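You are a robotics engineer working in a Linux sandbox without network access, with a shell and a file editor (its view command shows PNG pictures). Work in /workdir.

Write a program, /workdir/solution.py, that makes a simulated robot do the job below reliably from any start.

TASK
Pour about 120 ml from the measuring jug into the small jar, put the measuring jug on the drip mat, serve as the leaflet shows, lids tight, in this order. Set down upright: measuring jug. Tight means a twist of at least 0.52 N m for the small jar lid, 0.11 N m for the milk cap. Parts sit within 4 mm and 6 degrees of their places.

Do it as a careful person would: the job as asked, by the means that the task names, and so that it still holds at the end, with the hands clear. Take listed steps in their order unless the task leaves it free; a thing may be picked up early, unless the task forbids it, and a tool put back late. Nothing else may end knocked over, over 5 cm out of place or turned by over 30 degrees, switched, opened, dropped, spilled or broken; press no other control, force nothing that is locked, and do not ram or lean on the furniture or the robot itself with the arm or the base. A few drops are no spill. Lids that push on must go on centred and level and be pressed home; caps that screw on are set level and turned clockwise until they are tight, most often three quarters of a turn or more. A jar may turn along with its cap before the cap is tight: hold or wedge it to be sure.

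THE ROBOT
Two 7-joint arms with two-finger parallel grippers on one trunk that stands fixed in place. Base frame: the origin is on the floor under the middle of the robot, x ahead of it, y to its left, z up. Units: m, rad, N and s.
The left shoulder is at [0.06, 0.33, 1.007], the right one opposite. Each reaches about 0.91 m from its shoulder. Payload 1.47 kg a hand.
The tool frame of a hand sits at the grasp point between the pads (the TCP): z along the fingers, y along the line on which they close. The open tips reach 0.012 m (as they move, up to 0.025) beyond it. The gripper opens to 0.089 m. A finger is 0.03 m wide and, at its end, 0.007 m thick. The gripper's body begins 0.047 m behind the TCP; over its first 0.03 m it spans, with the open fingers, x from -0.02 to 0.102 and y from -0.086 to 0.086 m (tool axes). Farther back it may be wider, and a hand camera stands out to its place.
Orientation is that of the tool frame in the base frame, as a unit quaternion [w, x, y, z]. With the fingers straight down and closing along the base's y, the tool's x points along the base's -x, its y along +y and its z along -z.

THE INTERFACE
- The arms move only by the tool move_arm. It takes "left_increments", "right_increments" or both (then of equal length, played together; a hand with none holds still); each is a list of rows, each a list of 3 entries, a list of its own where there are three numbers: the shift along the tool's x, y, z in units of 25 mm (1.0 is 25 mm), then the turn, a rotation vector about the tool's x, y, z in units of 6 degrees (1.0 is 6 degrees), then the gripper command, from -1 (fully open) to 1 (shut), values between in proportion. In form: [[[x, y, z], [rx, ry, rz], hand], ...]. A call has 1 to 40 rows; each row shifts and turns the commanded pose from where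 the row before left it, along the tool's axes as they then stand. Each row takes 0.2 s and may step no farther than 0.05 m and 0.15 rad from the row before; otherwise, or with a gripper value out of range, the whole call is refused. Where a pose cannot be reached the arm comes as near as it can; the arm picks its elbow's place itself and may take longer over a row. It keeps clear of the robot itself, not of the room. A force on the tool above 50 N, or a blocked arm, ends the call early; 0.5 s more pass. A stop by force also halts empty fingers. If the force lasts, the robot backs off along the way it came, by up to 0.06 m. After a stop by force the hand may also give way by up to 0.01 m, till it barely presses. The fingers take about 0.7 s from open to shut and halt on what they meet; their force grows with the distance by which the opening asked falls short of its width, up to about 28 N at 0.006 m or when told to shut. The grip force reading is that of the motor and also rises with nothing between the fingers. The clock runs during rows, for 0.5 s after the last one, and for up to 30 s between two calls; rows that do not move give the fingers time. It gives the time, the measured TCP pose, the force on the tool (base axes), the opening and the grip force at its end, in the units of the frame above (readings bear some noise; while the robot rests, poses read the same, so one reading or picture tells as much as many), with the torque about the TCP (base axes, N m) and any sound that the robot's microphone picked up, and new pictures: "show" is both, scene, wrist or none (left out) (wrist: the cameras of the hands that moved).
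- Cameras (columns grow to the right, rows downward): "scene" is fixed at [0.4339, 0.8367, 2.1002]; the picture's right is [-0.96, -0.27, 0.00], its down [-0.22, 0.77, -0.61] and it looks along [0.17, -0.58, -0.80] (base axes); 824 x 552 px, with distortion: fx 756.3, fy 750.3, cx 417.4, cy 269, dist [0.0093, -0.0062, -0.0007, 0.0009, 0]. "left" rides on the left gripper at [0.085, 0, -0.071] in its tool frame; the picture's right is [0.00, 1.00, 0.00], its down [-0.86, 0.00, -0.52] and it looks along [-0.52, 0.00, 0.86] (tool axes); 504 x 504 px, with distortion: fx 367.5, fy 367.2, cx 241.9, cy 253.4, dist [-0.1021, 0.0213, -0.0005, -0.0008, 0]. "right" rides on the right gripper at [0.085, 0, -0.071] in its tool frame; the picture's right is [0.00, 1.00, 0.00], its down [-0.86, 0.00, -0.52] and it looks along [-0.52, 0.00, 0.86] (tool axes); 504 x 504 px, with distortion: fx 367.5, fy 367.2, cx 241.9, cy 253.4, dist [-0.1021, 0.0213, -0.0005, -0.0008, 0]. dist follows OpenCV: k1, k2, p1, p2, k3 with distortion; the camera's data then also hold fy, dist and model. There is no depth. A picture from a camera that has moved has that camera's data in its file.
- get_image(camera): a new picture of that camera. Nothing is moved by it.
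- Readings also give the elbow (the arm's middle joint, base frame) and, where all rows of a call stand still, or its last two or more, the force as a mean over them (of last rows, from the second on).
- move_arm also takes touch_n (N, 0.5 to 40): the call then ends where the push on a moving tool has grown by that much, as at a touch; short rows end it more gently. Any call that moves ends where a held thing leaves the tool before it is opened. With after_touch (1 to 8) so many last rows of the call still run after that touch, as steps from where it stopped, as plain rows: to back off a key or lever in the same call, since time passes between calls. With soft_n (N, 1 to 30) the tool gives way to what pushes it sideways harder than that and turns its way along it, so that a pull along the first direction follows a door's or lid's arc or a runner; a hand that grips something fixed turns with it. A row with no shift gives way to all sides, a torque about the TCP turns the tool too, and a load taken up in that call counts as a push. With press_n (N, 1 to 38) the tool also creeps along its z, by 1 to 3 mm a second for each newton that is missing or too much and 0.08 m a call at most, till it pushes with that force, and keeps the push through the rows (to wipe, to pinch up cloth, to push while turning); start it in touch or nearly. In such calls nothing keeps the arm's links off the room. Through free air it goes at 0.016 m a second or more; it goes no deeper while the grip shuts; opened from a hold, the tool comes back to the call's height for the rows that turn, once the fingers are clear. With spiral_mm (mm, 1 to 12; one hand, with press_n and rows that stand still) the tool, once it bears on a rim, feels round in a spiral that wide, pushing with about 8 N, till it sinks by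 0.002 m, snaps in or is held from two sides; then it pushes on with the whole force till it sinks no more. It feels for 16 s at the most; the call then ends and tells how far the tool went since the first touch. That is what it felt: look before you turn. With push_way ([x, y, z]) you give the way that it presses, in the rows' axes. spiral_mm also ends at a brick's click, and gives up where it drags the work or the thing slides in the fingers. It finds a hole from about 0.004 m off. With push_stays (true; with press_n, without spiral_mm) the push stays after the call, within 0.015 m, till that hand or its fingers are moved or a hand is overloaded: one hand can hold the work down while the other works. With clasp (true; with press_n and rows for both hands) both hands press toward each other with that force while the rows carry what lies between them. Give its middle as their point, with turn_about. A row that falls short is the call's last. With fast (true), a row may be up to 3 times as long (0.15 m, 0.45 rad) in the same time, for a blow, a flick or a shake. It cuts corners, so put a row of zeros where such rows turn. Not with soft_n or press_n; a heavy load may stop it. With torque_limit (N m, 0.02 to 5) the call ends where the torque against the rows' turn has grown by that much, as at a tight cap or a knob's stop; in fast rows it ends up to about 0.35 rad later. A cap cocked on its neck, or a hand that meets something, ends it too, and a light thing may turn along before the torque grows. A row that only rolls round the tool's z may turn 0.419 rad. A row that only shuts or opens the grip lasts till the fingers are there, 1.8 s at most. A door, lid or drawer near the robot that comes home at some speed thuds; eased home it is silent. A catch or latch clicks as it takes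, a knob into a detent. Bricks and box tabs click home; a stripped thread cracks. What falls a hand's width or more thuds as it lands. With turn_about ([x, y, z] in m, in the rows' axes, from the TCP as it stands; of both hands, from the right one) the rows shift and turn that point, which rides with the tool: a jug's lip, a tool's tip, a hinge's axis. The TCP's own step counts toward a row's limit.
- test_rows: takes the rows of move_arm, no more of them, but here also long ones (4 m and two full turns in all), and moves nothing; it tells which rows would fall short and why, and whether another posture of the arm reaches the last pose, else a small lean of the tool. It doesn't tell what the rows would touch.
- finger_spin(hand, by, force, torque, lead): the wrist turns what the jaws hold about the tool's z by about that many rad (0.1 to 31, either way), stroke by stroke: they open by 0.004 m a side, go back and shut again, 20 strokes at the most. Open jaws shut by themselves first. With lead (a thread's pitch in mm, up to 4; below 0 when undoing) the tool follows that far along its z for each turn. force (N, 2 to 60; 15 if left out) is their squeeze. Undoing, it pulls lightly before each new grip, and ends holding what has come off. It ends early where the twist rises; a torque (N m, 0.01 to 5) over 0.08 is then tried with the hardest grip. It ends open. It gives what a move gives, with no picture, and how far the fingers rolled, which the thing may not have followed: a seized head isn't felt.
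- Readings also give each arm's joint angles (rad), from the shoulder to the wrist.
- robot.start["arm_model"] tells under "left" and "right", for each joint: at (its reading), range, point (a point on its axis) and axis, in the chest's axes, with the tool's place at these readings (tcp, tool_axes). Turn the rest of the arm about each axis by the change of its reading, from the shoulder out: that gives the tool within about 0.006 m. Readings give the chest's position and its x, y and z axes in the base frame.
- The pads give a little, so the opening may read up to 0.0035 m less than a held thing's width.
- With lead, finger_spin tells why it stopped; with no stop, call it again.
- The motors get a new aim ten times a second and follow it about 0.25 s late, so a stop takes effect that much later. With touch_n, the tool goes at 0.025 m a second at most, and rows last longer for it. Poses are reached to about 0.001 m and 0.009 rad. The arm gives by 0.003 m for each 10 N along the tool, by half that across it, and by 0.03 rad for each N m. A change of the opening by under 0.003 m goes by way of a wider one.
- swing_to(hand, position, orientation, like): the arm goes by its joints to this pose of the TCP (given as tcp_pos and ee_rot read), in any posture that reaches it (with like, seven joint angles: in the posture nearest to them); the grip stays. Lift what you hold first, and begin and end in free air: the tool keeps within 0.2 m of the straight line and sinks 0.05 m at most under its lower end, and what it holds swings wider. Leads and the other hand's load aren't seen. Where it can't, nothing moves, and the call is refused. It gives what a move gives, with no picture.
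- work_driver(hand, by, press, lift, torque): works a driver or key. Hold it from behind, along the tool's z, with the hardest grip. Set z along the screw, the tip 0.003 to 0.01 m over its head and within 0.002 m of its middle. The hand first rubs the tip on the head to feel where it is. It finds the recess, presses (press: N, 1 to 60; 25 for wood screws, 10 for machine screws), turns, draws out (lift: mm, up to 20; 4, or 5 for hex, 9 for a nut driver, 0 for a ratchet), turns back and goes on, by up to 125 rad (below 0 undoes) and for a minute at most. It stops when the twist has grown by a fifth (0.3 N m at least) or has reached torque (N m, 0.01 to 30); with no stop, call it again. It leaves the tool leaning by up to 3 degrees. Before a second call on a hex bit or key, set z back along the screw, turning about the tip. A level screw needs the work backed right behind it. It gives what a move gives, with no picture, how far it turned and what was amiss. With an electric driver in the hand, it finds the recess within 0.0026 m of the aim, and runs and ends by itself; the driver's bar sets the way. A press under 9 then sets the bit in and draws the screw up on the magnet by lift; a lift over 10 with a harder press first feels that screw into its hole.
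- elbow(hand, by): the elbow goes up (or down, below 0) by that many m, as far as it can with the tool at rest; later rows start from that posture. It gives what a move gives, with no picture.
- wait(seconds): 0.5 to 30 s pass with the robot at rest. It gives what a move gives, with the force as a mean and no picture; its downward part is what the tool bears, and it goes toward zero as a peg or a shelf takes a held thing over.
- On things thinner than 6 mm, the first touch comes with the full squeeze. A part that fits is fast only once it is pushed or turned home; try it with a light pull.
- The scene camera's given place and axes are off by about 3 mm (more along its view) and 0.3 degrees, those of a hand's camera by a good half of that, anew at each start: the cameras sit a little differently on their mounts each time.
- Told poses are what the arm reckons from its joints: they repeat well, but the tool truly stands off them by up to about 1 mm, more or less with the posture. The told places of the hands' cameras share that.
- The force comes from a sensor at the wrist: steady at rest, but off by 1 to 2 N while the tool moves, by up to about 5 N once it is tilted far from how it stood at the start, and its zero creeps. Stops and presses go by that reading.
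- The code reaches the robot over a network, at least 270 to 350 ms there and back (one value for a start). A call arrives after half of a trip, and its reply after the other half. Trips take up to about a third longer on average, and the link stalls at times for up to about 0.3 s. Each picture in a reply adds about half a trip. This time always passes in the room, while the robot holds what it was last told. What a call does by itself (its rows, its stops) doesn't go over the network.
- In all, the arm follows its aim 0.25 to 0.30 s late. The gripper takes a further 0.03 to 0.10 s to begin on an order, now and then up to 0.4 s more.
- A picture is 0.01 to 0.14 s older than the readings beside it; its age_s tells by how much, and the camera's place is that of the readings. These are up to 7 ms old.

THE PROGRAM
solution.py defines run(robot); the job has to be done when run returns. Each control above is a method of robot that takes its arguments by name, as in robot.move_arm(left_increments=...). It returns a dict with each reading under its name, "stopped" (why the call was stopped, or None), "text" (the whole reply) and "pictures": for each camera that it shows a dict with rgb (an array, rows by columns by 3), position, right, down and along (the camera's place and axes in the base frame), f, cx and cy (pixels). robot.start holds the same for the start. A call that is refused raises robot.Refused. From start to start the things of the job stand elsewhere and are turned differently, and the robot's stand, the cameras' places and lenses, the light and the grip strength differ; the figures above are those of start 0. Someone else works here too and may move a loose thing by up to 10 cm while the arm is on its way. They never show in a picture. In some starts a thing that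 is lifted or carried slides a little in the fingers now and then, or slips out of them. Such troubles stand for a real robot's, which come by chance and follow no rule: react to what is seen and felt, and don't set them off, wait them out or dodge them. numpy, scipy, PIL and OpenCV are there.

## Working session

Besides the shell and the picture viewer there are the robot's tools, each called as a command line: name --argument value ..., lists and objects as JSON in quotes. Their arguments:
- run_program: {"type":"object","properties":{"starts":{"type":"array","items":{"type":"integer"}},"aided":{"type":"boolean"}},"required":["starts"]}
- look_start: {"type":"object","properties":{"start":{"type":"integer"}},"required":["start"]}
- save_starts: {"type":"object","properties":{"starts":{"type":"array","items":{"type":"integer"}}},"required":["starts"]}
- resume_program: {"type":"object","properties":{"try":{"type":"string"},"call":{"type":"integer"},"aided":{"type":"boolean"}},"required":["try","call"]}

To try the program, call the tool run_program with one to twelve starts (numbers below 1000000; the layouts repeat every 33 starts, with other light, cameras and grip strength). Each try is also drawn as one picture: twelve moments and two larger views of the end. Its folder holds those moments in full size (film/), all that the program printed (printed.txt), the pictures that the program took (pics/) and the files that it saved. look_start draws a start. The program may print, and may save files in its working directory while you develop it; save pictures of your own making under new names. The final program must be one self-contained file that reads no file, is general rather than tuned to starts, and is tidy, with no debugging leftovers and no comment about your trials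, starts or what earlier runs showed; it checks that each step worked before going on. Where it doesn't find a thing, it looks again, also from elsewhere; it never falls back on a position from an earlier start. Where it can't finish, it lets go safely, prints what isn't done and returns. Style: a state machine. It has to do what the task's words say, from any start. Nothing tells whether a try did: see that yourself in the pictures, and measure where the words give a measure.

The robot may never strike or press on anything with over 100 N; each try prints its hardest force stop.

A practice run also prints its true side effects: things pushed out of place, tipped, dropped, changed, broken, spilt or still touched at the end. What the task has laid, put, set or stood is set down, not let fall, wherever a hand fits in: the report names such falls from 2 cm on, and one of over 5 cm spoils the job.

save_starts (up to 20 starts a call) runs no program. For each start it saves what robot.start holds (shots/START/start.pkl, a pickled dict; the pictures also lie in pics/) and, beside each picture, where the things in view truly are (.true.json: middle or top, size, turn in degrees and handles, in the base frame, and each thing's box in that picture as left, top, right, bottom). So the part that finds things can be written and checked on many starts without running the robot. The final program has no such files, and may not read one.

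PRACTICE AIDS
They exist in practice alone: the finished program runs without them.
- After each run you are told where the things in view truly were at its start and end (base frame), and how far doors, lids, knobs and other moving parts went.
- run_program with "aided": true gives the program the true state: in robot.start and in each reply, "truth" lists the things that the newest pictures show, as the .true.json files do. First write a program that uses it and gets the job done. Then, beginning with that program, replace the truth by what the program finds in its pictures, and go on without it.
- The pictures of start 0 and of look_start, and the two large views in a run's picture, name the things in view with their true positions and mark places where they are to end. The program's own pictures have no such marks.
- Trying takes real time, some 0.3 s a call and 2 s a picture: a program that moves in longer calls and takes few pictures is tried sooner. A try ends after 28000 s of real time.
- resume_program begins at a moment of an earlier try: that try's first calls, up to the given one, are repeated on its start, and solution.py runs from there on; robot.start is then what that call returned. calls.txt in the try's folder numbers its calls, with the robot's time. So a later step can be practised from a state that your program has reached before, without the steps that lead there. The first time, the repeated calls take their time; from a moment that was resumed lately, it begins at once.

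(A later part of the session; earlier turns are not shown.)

run_program --starts '[33,68,71,72,114,50,85,88]' --aided true

```text
start 33: the program ran to its end; ended at 1804 s after 1133 calls; force stops 0; side effects: none; picture: runs/013_start33/film.png
truly, at the start (base frame, m): measuring jug middle [0.904, 0.159, 0.961], turned 118.0 degrees; small jar middle [0.503, -0.255, 0.951], turned 87.0 degrees; drip mat middle [0.656, -0.28, 0.903], turned 95.0 degrees; little milk bottle middle [0.564, 0.381, 0.937], turned -133.0 degrees; syrup vial middle [0.508, 0.216, 0.931], turned 93.0 degrees; steel straw middle [0.589, -0.051, 0.988], turned -89.0 degrees; wooden stirrer middle [0.589, -0.091, 0.983], turned -89.0 degrees; order tag middle [0.587, 0.031, 0.931], turned -89.0 degrees; small jar lid middle [0.502, -0.271, 0.998], turned 87.0 degrees; milk cap middle [0.49, -0.008, 0.907], turned 10.0 degrees; vial cork middle [0.651, 0.375, 0.91], turned -94.0 degrees; pump collar middle [0.51, -0.15, 0.909], turned -84.0 degrees; garnish holder middle [0.586, 0.113, 0.915], turned -89.0 degrees
truly, at the end (base frame, m): 
truly, parts that move: blender speed dial turns from 0 (shut) to 120 (open) degrees: 0 at the start, 0 to 0 on the way, 0 at the end; pulse key slides from 0 (shut) to 2 (open) mm: -0 at the start, -0 to -0 on the way, -0 at the end; frothing disc turns from 0 (shut) to 360 (open) degrees: 0 at the start, 0 to 0 on the way, 0 at the end; drive coupling turns from 0 (shut) to 360 (open) degrees: 0 at the start, 0 to 0 on the way, 0 at the end; waffle heat dial turns from 0 (shut) to 210 (open) degrees: 0 at the start, 0 to 0 on the way, 0 at the end; waffle iron lid turns from 0 (shut) to 86 (open) degrees: -0 at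 the start, -0 to -0 on the way, -0 at the end; top counter unit drawer slides from 0 (shut) to 475 (open) mm: 0 at the start, 0 to 0 on the way, 0 at the end; second counter unit drawer slides from 0 (shut) to 475 (open) mm: 0 at the start, 0 to 0 on the way, 0 at the end
[#284 pic49] tighten_lid: the closed jar is in doubt: the fingers shut to 0 mm
[#478 pic66] seat_bottle: the milk bottle did not go into its place
[#588 pic68] seat_bottle: the milk bottle did not go into its place
[#603 pic71] seat_bottle: the milk bottle is in doubt: it seems to be elsewhere
[#644 pic79] fit_cap: the milk cap has swung in the fingers
[#651 pic81] fit_cap: the milk cap has swung in the fingers
[#668 pic84] fit_cap: the milk cap is in doubt: it seems to be elsewhere
[#791 pic89] fit_cap: the milk cap did not go into its place
[#894 pic91] fit_cap: the milk cap did not go into its place
[#996 pic93] fit_cap: the milk cap did not go into its place
[#1119 pic98] fit_cap: the milk cap did not go into its place
[#1133 pic100] Not done: milk cap, syrup vial, cork, straw, stirrer, order tag

start 68: the program ran to its end; ended at 1383 s after 765 calls; force stops 0; side effects: jug tipped; cb syrup is still touched; cb cork is still touched; picture: runs/013_start68/film.png
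truly, at the start (base frame, m): measuring jug middle [0.809, 0.096, 0.961], turned -31.0 degrees; small jar middle [0.468, -0.368, 0.951], turned 87.0 degrees; drip mat middle [0.59, -0.195, 0.903], turned -90.0 degrees; little milk bottle middle [0.508, 0.128, 0.945], turned 72.0 degrees; syrup vial middle [0.474, -0.212, 0.931], turned -53.0 degrees; steel straw middle [0.48, -0.094, 0.988], turned -90.0 degrees; wooden stirrer middle [0.48, -0.134, 0.983], turned -90.0 degrees; order tag middle [0.48, -0.012, 0.931], turned -90.0 degrees; small jar lid middle [0.467, -0.384, 0.998], turned 87.0 degrees; milk cap middle [0.449, 0.402, 0.907], turned -157.0 degrees; vial cork middle [0.422, -0.026, 0.91], turned 122.0 degrees; garnish holder middle [0.48, 0.07, 0.915], turned -90.0 degrees; pump collar middle [0.41, -0.2, 0.909], turned -84.0 degrees
truly, at the end (base frame, m): measuring jug middle [0.508, -0.372, 0.93], turned -170.0 degrees; small jar middle [0.616, 0.133, 0.965], turned 89.0 degrees; drip mat middle [0.59, -0.195, 0.903], turned -90.0 degrees; little milk bottle middle [0.633, 0.025, 0.949], turned 5.0 degrees; syrup vial middle [0.419, -0.52, 1.065], turned -117.0 degrees; small jar lid middle [0.616, 0.118, 1.012], turned -40.0 degrees; milk cap middle [0.633, 0.025, 0.982], turned -74.0 degrees; vial cork middle [0.419, -0.522, 1.096], turned 26.0 degrees; waffle heat dial middle [0.632, -0.319, 0.964], turned to -0.0 degrees (shut 0.0, open 210.0); waffle iron lid middle [0.811, -0.418, 1.127], turned to -0.0 degrees (shut 0.0, open 86.0); jar lid middle [0.589, 0.564, 1.026], turned 117.0 degrees
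truly, parts that move: blender speed dial turns from 0 (shut) to 120 (open) degrees: 0 at the start, 0 to 0 on the way, 0 at the end; pulse key slides from 0 (shut) to 2 (open) mm: -0 at the start, -0 to -0 on the way, -0 at the end; waffle heat dial turns from 0 (shut) to 210 (open) degrees: 0 at the start, 0 to 0 on the way, -0 at the end; waffle iron lid turns from 0 (shut) to 86 (open) degrees: -0 at the start, -0 to -0 on the way, -0 at the end; top counter unit drawer slides from 0 (shut) to 475 (open) mm: 0 at the start, 0 to 0 on the way, 0 at the end; drive coupling turns from 0 (shut) to 360 (open) degrees: 0 at the start, 0 to 0 on the way, 0 at the end; blender hood turns from 0 (shut) to 98 (open) degrees: -0 at the start, -0 to -0 on the way, -0 at the end; frothing disc turns from 0 (shut) to 360 (open) degrees: 0 at the start, 0 to 0 on the way, 0 at the end
[#439 pic74] fit_cork: the cork has swung in the fingers
[#542 pic76] fit_cork: the cork did not go into its place
[#634 pic78] fit_cork: the cork did not go into its place
[#714 pic92] fit_cork: the syrup vial is in doubt: it was not found
[#727 pic94] fit_cork: the right arm found no way to put the cork down
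[#727 pic94] fit_cork: the right arm found no way to put the cork down
[#765 pic101] fit_cork: the right arm found no way to put the cork down
[#765 pic101] standing down: the right arm found no way to put the cork down
[#765 pic101] Not done: pouring, cork, straw, stirrer, order tag

start 71: the program ran to its end; ended at 2052 s after 1268 calls; force stops 0; side effects: none; picture: runs/013_start71/film.png
truly, at the start (base frame, m): measuring jug middle [0.804, 0.215, 0.961], turned 136.0 degrees; small jar middle [0.417, -0.288, 0.951], turned -53.0 degrees; drip mat middle [0.804, 0.049, 0.903], turned 94.0 degrees; little milk bottle middle [0.379, 0.126, 0.937], turned 178.0 degrees; syrup vial middle [0.528, 0.206, 0.931], turned -90.0 degrees; steel straw middle [0.472, 0.002, 0.988], turned -90.0 degrees; wooden stirrer middle [0.472, -0.038, 0.983], turned -90.0 degrees; order tag middle [0.472, 0.084, 0.931], turned -90.0 degrees; small jar lid middle [0.408, -0.276, 0.998], turned -53.0 degrees; milk cap middle [0.556, 0.395, 0.907], turned 56.0 degrees; vial cork middle [0.538, 0.154, 0.91], turned 11.0 degrees; pump collar middle [0.41, -0.1, 0.909], turned -84.0 degrees; waffle heat dial middle [0.632, -0.219, 0.964], turned to 0.0 degrees (shut 0.0, open 210.0); garnish holder middle [0.473, 0.166, 0.915], turned -90.0 degrees
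truly, at the end (base frame, m): measuring jug middle [0.797, 0.062, 0.965], turned 123.0 degrees; small jar middle [0.616, 0.235, 0.965], turned 89.0 degrees; drip mat middle [0.804, 0.049, 0.903], turned 93.0 degrees; syrup vial middle [0.636, 0.064, 0.943], turned -75.0 degrees; steel straw middle [0.65, 0.008, 0.984], turned -142.0 degrees; wooden stirrer middle [0.5, -0.131, 0.906], turned -38.0 degrees; order tag middle [0.472, 0.084, 0.931], turned -90.0 degrees; small jar lid middle [0.616, 0.219, 1.012], turned -30.0 degrees; milk cap middle [0.633, 0.125, 0.982], turned 105.0 degrees; vial cork middle [0.636, 0.064, 0.975], turned -4.0 degrees; waffle heat dial middle [0.632, -0.219, 0.964], turned to 0.0 degrees (shut 0.0, open 210.0); pump collar middle [0.41, -0.1, 0.909], turned -84.0 degrees; serving board middle [0.616, 0.13, 0.913], turned -90.0 degrees; garnish holder middle [0.473, 0.166, 0.915], turned -90.0 degrees; waffle iron lid middle [0.811, -0.318, 1.127], turned to -0.0 degrees (shut 0.0, open 86.0); top counter unit drawer middle [0.552, -0.349, 0.779], slid to 0.0 (shut 0.0, open 0.475)
truly, parts that move: waffle heat dial turns from 0 (shut) to 210 (open) degrees: 0 at the start, 0 to 0 on the way, 0 at the end; blender speed dial turns from 0 (shut) to 120 (open) degrees: 0 at the start, 0 to 0 on the way, 0 at the end; pulse key slides from 0 (shut) to 2 (open) mm: -0 at the start, -0 to -0 on the way, -0 at the end; frothing disc turns from 0 (shut) to 360 (open) degrees: 0 at the start, 0 to 0 on the way, 0 at the end; drive coupling turns from 0 (shut) to 360 (open) degrees: 0 at the start, 0 to 0 on the way, 0 at the end; waffle iron lid turns from 0 (shut) to 86 (open) degrees: -0 at the start, -0 to -0 on the way, -0 at the end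; top counter unit drawer slides from 0 (shut) to 475 (open) mm: 0 at the start, 0 to 0 on the way, 0 at the end; right counter cupboard door turns from 0 (shut) to 108 (open) degrees: 0 at the start, 0 to 0 on the way, 0 at the end
[#121 pic22] pour: the left arm found no way to the jar
[#122 pic22] pour: the left arm found no way to the jar
[#123 pic22] pour: the left arm found no way to the jar
[#469 pic81] fit_cork: the cork is in doubt: it seems to be elsewhere
[#531 pic96] fit_cork: the cork is in doubt: it has moved
[#608 pic110] seat_stirrer: the stirrer is in doubt: it seems to be elsewhere
[#729 pic115] seat_stirrer: the stirrer did not go into its place
[#832 pic117] seat_stirrer: the stirrer did not go into its place
[#949 pic122] seat_stirrer: the stirrer did not go into its place
[#1049 pic124] seat_stirrer: the stirrer did not go into its place
[#1149 pic126] seat_stirrer: the stirrer did not go into its place
[#1258 pic131] seat_stirrer: the stirrer did not go into its place
[#1268 pic133] standing down: the stirrer is in doubt: it is not seen in its place
[#1268 pic133] Not done: stirrer, order tag

start 72: the program ran to its end; ended at 1313 s after 716 calls; force stops 0; side effects: none; picture: runs/013_start72/film.png
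truly, at the start (base frame, m): measuring jug middle [0.823, 0.257, 0.961], turned -67.0 degrees; small jar middle [0.461, -0.141, 0.951], turned 154.0 degrees; drip mat middle [0.632, -0.063, 0.903], turned -86.0 degrees; little milk bottle middle [0.547, 0.493, 0.92], turned 165.0 degrees; syrup vial middle [0.401, 0.178, 0.914], turned 81.0 degrees; steel straw middle [0.453, 0.051, 0.988], turned -99.0 degrees; wooden stirrer middle [0.446, 0.012, 0.983], turned -99.0 degrees; order tag middle [0.466, 0.132, 0.931], turned -99.0 degrees; small jar lid middle [0.475, -0.148, 0.998], turned 154.0 degrees; milk cap middle [0.464, 0.342, 0.913], turned -113.0 degrees; vial cork middle [0.569, 0.071, 0.91], turned 170.0 degrees; garnish holder middle [0.48, 0.213, 0.915], turned -99.0 degrees; pump collar middle [0.46, -0.05, 0.909], turned -84.0 degrees
truly, at the end (base frame, m): measuring jug middle [0.617, -0.059, 0.965], turned 168.0 degrees; small jar middle [0.665, 0.284, 0.965], turned 89.0 degrees; drip mat middle [0.632, -0.063, 0.903], turned -86.0 degrees; little milk bottle middle [0.682, 0.176, 0.949], turned -27.0 degrees; syrup vial middle [0.686, 0.115, 0.943], turned -84.0 degrees; steel straw middle [0.453, 0.051, 0.988], turned -99.0 degrees; wooden stirrer middle [0.446, 0.012, 0.983], turned -99.0 degrees; order tag middle [0.466, 0.132, 0.931], turned -99.0 degrees; small jar lid middle [0.665, 0.269, 1.012], turned -108.0 degrees; milk cap middle [0.682, 0.176, 0.982], turned -15.0 degrees; vial cork middle [0.503, 0.515, 0.91], turned -112.0 degrees
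truly, parts that move: blender speed dial turns from 0 (shut) to 120 (open) degrees: 0 at the start, 0 to 0 on the way, 0 at the end; pulse key slides from 0 (shut) to 2 (open) mm: -0 at the start, -0 to -0 on the way, -0 at the end; frothing disc turns from 0 (shut) to 360 (open) degrees: 0 at the start, 0 to 0 on the way, 0 at the end; drive coupling turns from 0 (shut) to 360 (open) degrees: 0 at the start, 0 to 0 on the way, 0 at the end; waffle heat dial turns from 0 (shut) to 210 (open) degrees: 0 at the start, 0 to 0 on the way, 0 at the end; waffle iron lid turns from 0 (shut) to 86 (open) degrees: -0 at the start, -0 to -0 on the way, -0 at the end; top counter unit drawer slides from 0 (shut) to 475 (open) mm: 0 at the start, 0 to 0 on the way, 0 at the end; blender hood turns from 0 (shut) to 98 (open) degrees: -0 at the start, -0 to -0 on the way, -0 at the end
[#181 pic38] seat_jar: the left hand was stopped: stopped in row 5 (left hand): the held thing left the tool; the commanded pose is now the measured one
[#232 pic46] fit_lid: the jar lid is in doubt: the fingers met something on their way
[#379 pic72] seat_bottle: the milk bottle is in doubt: it has moved
[#535 pic90] seat_vial: the syrup vial is in doubt: it has moved
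[#661 pic98] fit_cork: the cork has swung in the fingers
[#669 pic98] fit_cork: the left arm found no way to put the cork down
[#675 pic98] fit_cork: the left arm found no way to put the cork down
[#695 pic102] fit_cork: the cork has swung in the fingers
[#699 pic103] fit_cork: the cork has swung in the fingers
[#699 pic103] fit_cork: the left arm found no way to put the cork down
[#713 pic106] fit_cork: the right arm was stopped on its way: stopped (left hand): the held thing left the tool; the commanded pose is now the measured one
[#716 pic106] Not done: cork, straw, stirrer, order tag

start 114: the program ran to its end; ended at 974 s after 535 calls; force stops 0; side effects: cb ticket is still touched; picture: runs/013_start114/film.png
truly, at the start (base frame, m): measuring jug middle [0.817, 0.146, 0.961], turned -55.0 degrees; small jar middle [0.446, -0.304, 0.951], turned 119.0 degrees; drip mat middle [0.569, -0.139, 0.903], turned 179.0 degrees; little milk bottle middle [0.409, 0.326, 0.937], turned 118.0 degrees; syrup vial middle [0.408, 0.199, 0.931], turned -154.0 degrees; steel straw middle [0.497, -0.009, 0.988], turned -91.0 degrees; wooden stirrer middle [0.496, -0.049, 0.983], turned -91.0 degrees; order tag middle [0.498, 0.073, 0.931], turned -91.0 degrees; small jar lid middle [0.454, -0.317, 0.998], turned 119.0 degrees; milk cap middle [0.43, -0.028, 0.907], turned 9.0 degrees; vial cork middle [0.397, 0.112, 0.91], turned -26.0 degrees; pump collar middle [0.41, -0.1, 0.909], turned -84.0 degrees; waffle heat dial middle [0.632, -0.219, 0.964], turned to 0.0 degrees (shut 0.0, open 210.0); garnish holder middle [0.499, 0.155, 0.915], turned -91.0 degrees
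truly, at the end (base frame, m): measuring jug middle [0.557, -0.149, 0.965], turned -137.0 degrees; small jar middle [0.614, 0.236, 0.965], turned 91.0 degrees; drip mat middle [0.569, -0.139, 0.903], turned 179.0 degrees; little milk bottle middle [0.632, 0.126, 0.949], turned 19.0 degrees; syrup vial middle [0.635, 0.065, 0.943], turned -108.0 degrees; steel straw middle [0.65, 0.008, 0.984], turned -133.0 degrees; wooden stirrer middle [0.594, 0.012, 0.979], turned -80.0 degrees; order tag middle [0.397, 0.026, 0.985], turned -1.0 degrees; small jar lid middle [0.614, 0.221, 1.012], turned -137.0 degrees; milk cap middle [0.632, 0.126, 0.982], turned 137.0 degrees; vial cork middle [0.635, 0.065, 0.975], turned -10.0 degrees; pump collar middle [0.41, -0.1, 0.909], turned -84.0 degrees; garnish holder middle [0.499, 0.155, 0.915], turned -91.0 degrees; serving board middle [0.615, 0.13, 0.913], turned -90.0 degrees; waffle heat dial middle [0.63, -0.229, 0.964], turned to 0.0 degrees (shut 0.0, open 210.0); jar lid middle [0.586, 0.652, 1.026], turned 115.0 degrees
truly, parts that move: waffle heat dial turns from 0 (shut) to 210 (open) degrees: 0 at the start, 0 to 0 on the way, 0 at the end; blender speed dial turns from 0 (shut) to 120 (open) degrees: 0 at the start, 0 to 0 on the way, 0 at the end; frothing disc turns from 0 (shut) to 360 (open) degrees: 0 at the start, 0 to 0 on the way, 0 at the end; waffle iron lid turns from 0 (shut) to 86 (open) degrees: -0 at the start, -0 to -0 on the way, -0 at the end; top counter unit drawer slides from 0 (shut) to 475 (open) mm: 0 at the start, 0 to 0 on the way, 0 at the end; second counter unit drawer slides from 0 (shut) to 475 (open) mm: 0 at the start, 0 to 0 on the way, 0 at the end; pulse key slides from 0 (shut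) to 2 (open) mm: -0 at the start, -0 to -0 on the way, -0 at the end; right counter cupboard door turns from 0 (shut) to 108 (open) degrees: 0 at the start, 0 to 0 on the way, 0 at the end
[#155 pic32] put_jug_on_mat: the drip mat is in doubt: it is not seen in its place
[#172 pic35] put_jug_on_mat: the drip mat is in doubt: it has moved
[#505 pic88] seat_tag: the order tag has swung in the fingers
[#505 pic88] seat_tag: the right arm found no way to put the order tag down
[#505 pic88] seat_tag: the right arm found no way to put the order tag down
[#520 pic91] seat_tag: the right arm found no way to put the order tag down
[#520 pic91] seat_tag: the right arm found no way to put the order tag down
[#520 pic91] seat_tag: the right arm found no way to put the order tag down
[#531 pic94] seat_tag: the right arm found no way to put the order tag down
[#535 pic95] standing down: the order tag has swung in the fingers
[#535 pic95] Not done: order tag

start 50: the program ran to its end; ended at 1930 s after 1202 calls; force stops 0; side effects: none; picture: runs/013_start50/film.png
truly, at the start (base frame, m): measuring jug middle [0.748, 0.256, 0.961], turned -81.0 degrees; small jar middle [0.483, -0.204, 0.951], turned -49.0 degrees; drip mat middle [0.54, 0.105, 0.903], turned -90.0 degrees; little milk bottle middle [0.483, 0.641, 0.937], turned 54.0 degrees; syrup vial middle [0.309, 0.402, 0.931], turned -17.0 degrees; steel straw middle [0.428, 0.205, 0.988], turned -90.0 degrees; wooden stirrer middle [0.429, 0.165, 0.983], turned -90.0 degrees; order tag middle [0.428, 0.287, 0.931], turned -90.0 degrees; small jar lid middle [0.473, -0.192, 0.998], turned -49.0 degrees; milk cap middle [0.398, 0.473, 0.915], turned -108.0 degrees; vial cork middle [0.325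, 0.35, 0.91], turned -78.0 degrees; waffle heat dial middle [0.582, -0.019, 0.964], turned to 0.0 degrees (shut 0.0, open 210.0); waffle iron lid middle [0.761, -0.118, 1.127], turned to -0.0 degrees (shut 0.0, open 86.0); pump collar middle [0.36, 0.1, 0.909], turned -84.0 degrees; garnish holder middle [0.428, 0.369, 0.915], turned -90.0 degrees; waffle iron middle [0.791, -0.118, 1.04], turned -90.0 degrees
truly, at the end (base frame, m): measuring jug middle [0.531, 0.092, 0.965], turned -121.0 degrees; small jar middle [0.565, 0.435, 0.965], turned 90.0 degrees; drip mat middle [0.54, 0.105, 0.903], turned -90.0 degrees; little milk bottle middle [0.583, 0.326, 0.949], turned -1.0 degrees; syrup vial middle [0.587, 0.264, 0.943], turned -92.0 degrees; steel straw middle [0.601, 0.208, 0.984], turned -75.0 degrees; wooden stirrer middle [0.419, 0.071, 0.906], turned -8.0 degrees; order tag middle [0.428, 0.287, 0.931], turned -90.0 degrees; small jar lid middle [0.565, 0.419, 1.012], turned -44.0 degrees; milk cap middle [0.583, 0.326, 0.982], turned 46.0 degrees; vial cork middle [0.587, 0.264, 0.975], turned -94.0 degrees; pump collar middle [0.36, 0.1, 0.909], turned -84.0 degrees; waffle heat dial middle [0.582, -0.019, 0.964], turned to 0.0 degrees (shut 0.0, open 210.0); garnish holder middle [0.428, 0.369, 0.915], turned -90.0 degrees; serving board middle [0.566, 0.33, 0.913], turned -90.0 degrees; waffle iron lid middle [0.761, -0.118, 1.127], turned to -0.0 degrees (shut 0.0, open 86.0)
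truly, parts that move: waffle heat dial turns from 0 (shut) to 210 (open) degrees: 0 at the start, 0 to 0 on the way, 0 at the end; waffle iron lid turns from 0 (shut) to 86 (open) degrees: -0 at the start, -0 to -0 on the way, -0 at the end; frothing disc turns from 0 (shut) to 360 (open) degrees: 0 at the start, 0 to 0 on the way, 0 at the end; drive coupling turns from 0 (shut) to 360 (open) degrees: 0 at the start, 0 to 0 on the way, 0 at the end; top counter unit drawer slides from 0 (shut) to 475 (open) mm: 0 at the start, 0 to 0 on the way, 0 at the end; second counter unit drawer slides from 0 (shut) to 475 (open) mm: 0 at the start, 0 to 0 on the way, 0 at the end; blender hood turns from 0 (shut) to 98 (open) degrees: -0 at the start, -0 to -0 on the way, -0 at the end; blender speed dial turns from 0 (shut) to 120 (open) degrees: 0 at the start, 0 to 0 on the way, 0 at the end
[#544 pic79] seat_stirrer: the stirrer did not go into its place
[#649 pic81] seat_stirrer: the stirrer did not go into its place
[#749 pic83] seat_stirrer: the stirrer did not go into its place
[#864 pic88] seat_stirrer: the stirrer did not go into its place
[#968 pic90] seat_stirrer: the stirrer did not go into its place
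[#1068 pic92] seat_stirrer: the stirrer did not go into its place
[#1190 pic97] seat_stirrer: the stirrer did not go into its place
[#1202 pic99] standing down: the stirrer is in doubt: it is not seen in its place
[#1202 pic99] Not done: stirrer, order tag

start 85: the program ran to its end; ended at 592 s after 300 calls; force stops 0; side effects: none; picture: runs/013_start85/film.png
truly, at the start (base frame, m): measuring jug middle [0.802, 0.343, 0.961], turned 94.0 degrees; small jar middle [0.53, -0.207, 0.951], turned 155.0 degrees; drip mat middle [0.795, 0.105, 0.903], turned 146.0 degrees; little milk bottle middle [0.423, 0.294, 0.937], turned 77.0 degrees; syrup vial middle [0.376, 0.353, 0.931], turned 24.0 degrees; steel straw middle [0.504, 0.081, 0.988], turned -88.0 degrees; wooden stirrer middle [0.505, 0.041, 0.983], turned -88.0 degrees; order tag middle [0.5, 0.163, 0.931], turned -88.0 degrees; small jar lid middle [0.545, -0.213, 0.998], turned 155.0 degrees; milk cap middle [0.527, 0.422, 0.914], turned 176.0 degrees; vial cork middle [0.426, 0.156, 0.91], turned 143.0 degrees; pump collar middle [0.41, 0.0, 0.909], turned -84.0 degrees
truly, at the end (base frame, m): measuring jug middle [0.601, 0.621, 0.961], turned -148.0 degrees; small jar middle [0.409, -0.103, 0.951], turned 150.0 degrees; drip mat middle [0.795, 0.105, 0.903], turned 146.0 degrees; little milk bottle middle [0.423, 0.294, 0.937], turned 77.0 degrees; syrup vial middle [0.376, 0.353, 0.931], turned 24.0 degrees; steel straw middle [0.504, 0.081, 0.988], turned -88.0 degrees; wooden stirrer middle [0.505, 0.041, 0.983], turned -88.0 degrees; order tag middle [0.5, 0.163, 0.931], turned -88.0 degrees; milk cap middle [0.527, 0.422, 0.914], turned 176.0 degrees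; vial cork middle [0.426, 0.156, 0.91], turned 143.0 degrees
truly, parts that move: blender speed dial turns from 0 (shut) to 120 (open) degrees: 0 at the start, 0 to 0 on the way, 0 at the end; pulse key slides from 0 (shut) to 2 (open) mm: -0 at the start, -0 to -0 on the way, -0 at the end; frothing disc turns from 0 (shut) to 360 (open) degrees: 0 at the start, 0 to 0 on the way, 0 at the end; waffle heat dial turns from 0 (shut) to 210 (open) degrees: 0 at the start, 0 to 0 on the way, 0 at the end; waffle iron lid turns from 0 (shut) to 86 (open) degrees: -0 at the start, -0 to -0 on the way, -0 at the end; top counter unit drawer slides from 0 (shut) to 475 (open) mm: 0 at the start, 0 to 0 on the way, 0 at the end
[#179 pic38] put_jug_on_mat: the drip mat is in doubt: it has moved
[#196 pic41] put_jug_on_mat: the drip mat is in doubt: it has moved
[#215 pic44] put_jug_on_mat: the drip mat is in doubt: it has moved
[#234 pic47] put_jug_on_mat: the drip mat is in doubt: it has moved
[#252 pic50] put_jug_on_mat: the drip mat is in doubt: it has moved
[#270 pic53] put_jug_on_mat: the drip mat is in doubt: it has moved
[#287 pic56] put_jug_on_mat: the drip mat is in doubt: it is not seen in its place
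[#300 pic58] Not done: jug on the mat, small jar, jar lid, milk bottle, milk cap, syrup vial, cork, straw, stirrer, order tag

start 88: the program ran to its end; ended at 1560 s after 960 calls; force stops 0; side effects: none; picture: runs/013_start88/film.png
truly, at the start (base frame, m): measuring jug middle [0.795, 0.126, 0.961], turned 145.0 degrees; small jar middle [0.519, -0.228, 0.951], turned -103.0 degrees; drip mat middle [0.526, -0.084, 0.903], turned -2.0 degrees; little milk bottle middle [0.391, 0.265, 0.937], turned -42.0 degrees; syrup vial middle [0.541, 0.072, 0.93], turned 45.0 degrees; steel straw middle [0.48, 0.056, 0.988], turned -90.0 degrees; wooden stirrer middle [0.48, 0.016, 0.983], turned -90.0 degrees; order tag middle [0.48, 0.138, 0.931], turned -90.0 degrees; small jar lid middle [0.523, -0.213, 0.998], turned -103.0 degrees; milk cap middle [0.571, 0.429, 0.907], turned -18.0 degrees; vial cork middle [0.526, 0.135, 0.91], turned 159.0 degrees; pump collar middle [0.41, -0.05, 0.909], turned -84.0 degrees; garnish holder middle [0.48, 0.22, 0.915], turned -90.0 degrees; waffle heat dial middle [0.632, -0.169, 0.964], turned to 0.0 degrees (shut 0.0, open 210.0)
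truly, at the end (base frame, m): measuring jug middle [0.538, -0.068, 0.965], turned 58.0 degrees; small jar middle [0.617, 0.275, 0.965], turned 88.0 degrees; drip mat middle [0.526, -0.084, 0.903], turned -2.0 degrees; little milk bottle middle [0.631, 0.165, 0.949], turned 68.0 degrees; syrup vial middle [0.538, 0.069, 0.93], turned 43.0 degrees; steel straw middle [0.48, 0.056, 0.988], turned -90.0 degrees; wooden stirrer middle [0.48, 0.016, 0.983], turned -90.0 degrees; order tag middle [0.48, 0.138, 0.931], turned -90.0 degrees; small jar lid middle [0.616, 0.259, 1.012], turned -107.0 degrees; milk cap middle [0.631, 0.165, 0.982], turned -53.0 degrees; vial cork middle [0.526, 0.135, 0.91], turned 159.0 degrees
truly, parts that move: waffle heat dial turns from 0 (shut) to 210 (open) degrees: 0 at the start, 0 to 0 on the way, 0 at the end; blender speed dial turns from 0 (shut) to 120 (open) degrees: 0 at the start, 0 to 0 on the way, 0 at the end; pulse key slides from 0 (shut) to 2 (open) mm: -0 at the start, -0 to -0 on the way, -0 at the end; frothing disc turns from 0 (shut) to 360 (open) degrees: 0 at the start, 0 to 0 on the way, 0 at the end; waffle iron lid turns from 0 (shut) to 86 (open) degrees: -0 at the start, -0 to -0 on the way, -0 at the end; top counter unit drawer slides from 0 (shut) to 475 (open) mm: 0 at the start, 0 to 0 on the way, 0 at the end; right counter cupboard door turns from 0 (shut) to 108 (open) degrees: 0 at the start, 0 to 0 on the way, 0 at the end; blender hood turns from 0 (shut) to 98 (open) degrees: -0 at the start, -0 to -0 on the way, -0 at the end
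[#397 pic58] seat_bottle: the milk bottle did not go into its place
[#499 pic60] seat_bottle: the milk bottle did not go into its place
[#607 pic62] seat_bottle: the milk bottle did not go into its place
[#657 pic70] fit_cap: the milk cap has swung in the fingers
[#661 pic71] fit_cap: the milk bottle is in doubt: it seems to be elsewhere
[#679 pic74] fit_cap: the milk cap has swung in the fingers
[#773 pic82] fit_cap: the milk cap took only 0.00 N m
[#826 pic84] fit_cap: the milk cap took only 0.00 N m
[#879 pic86] fit_cap: the milk cap took only 0.00 N m
[#958 pic94] fit_cap: the milk cap took only 0.00 N m
[#960 pic94] Not done: milk cap, syrup vial, cork, straw, stirrer, order tag
```

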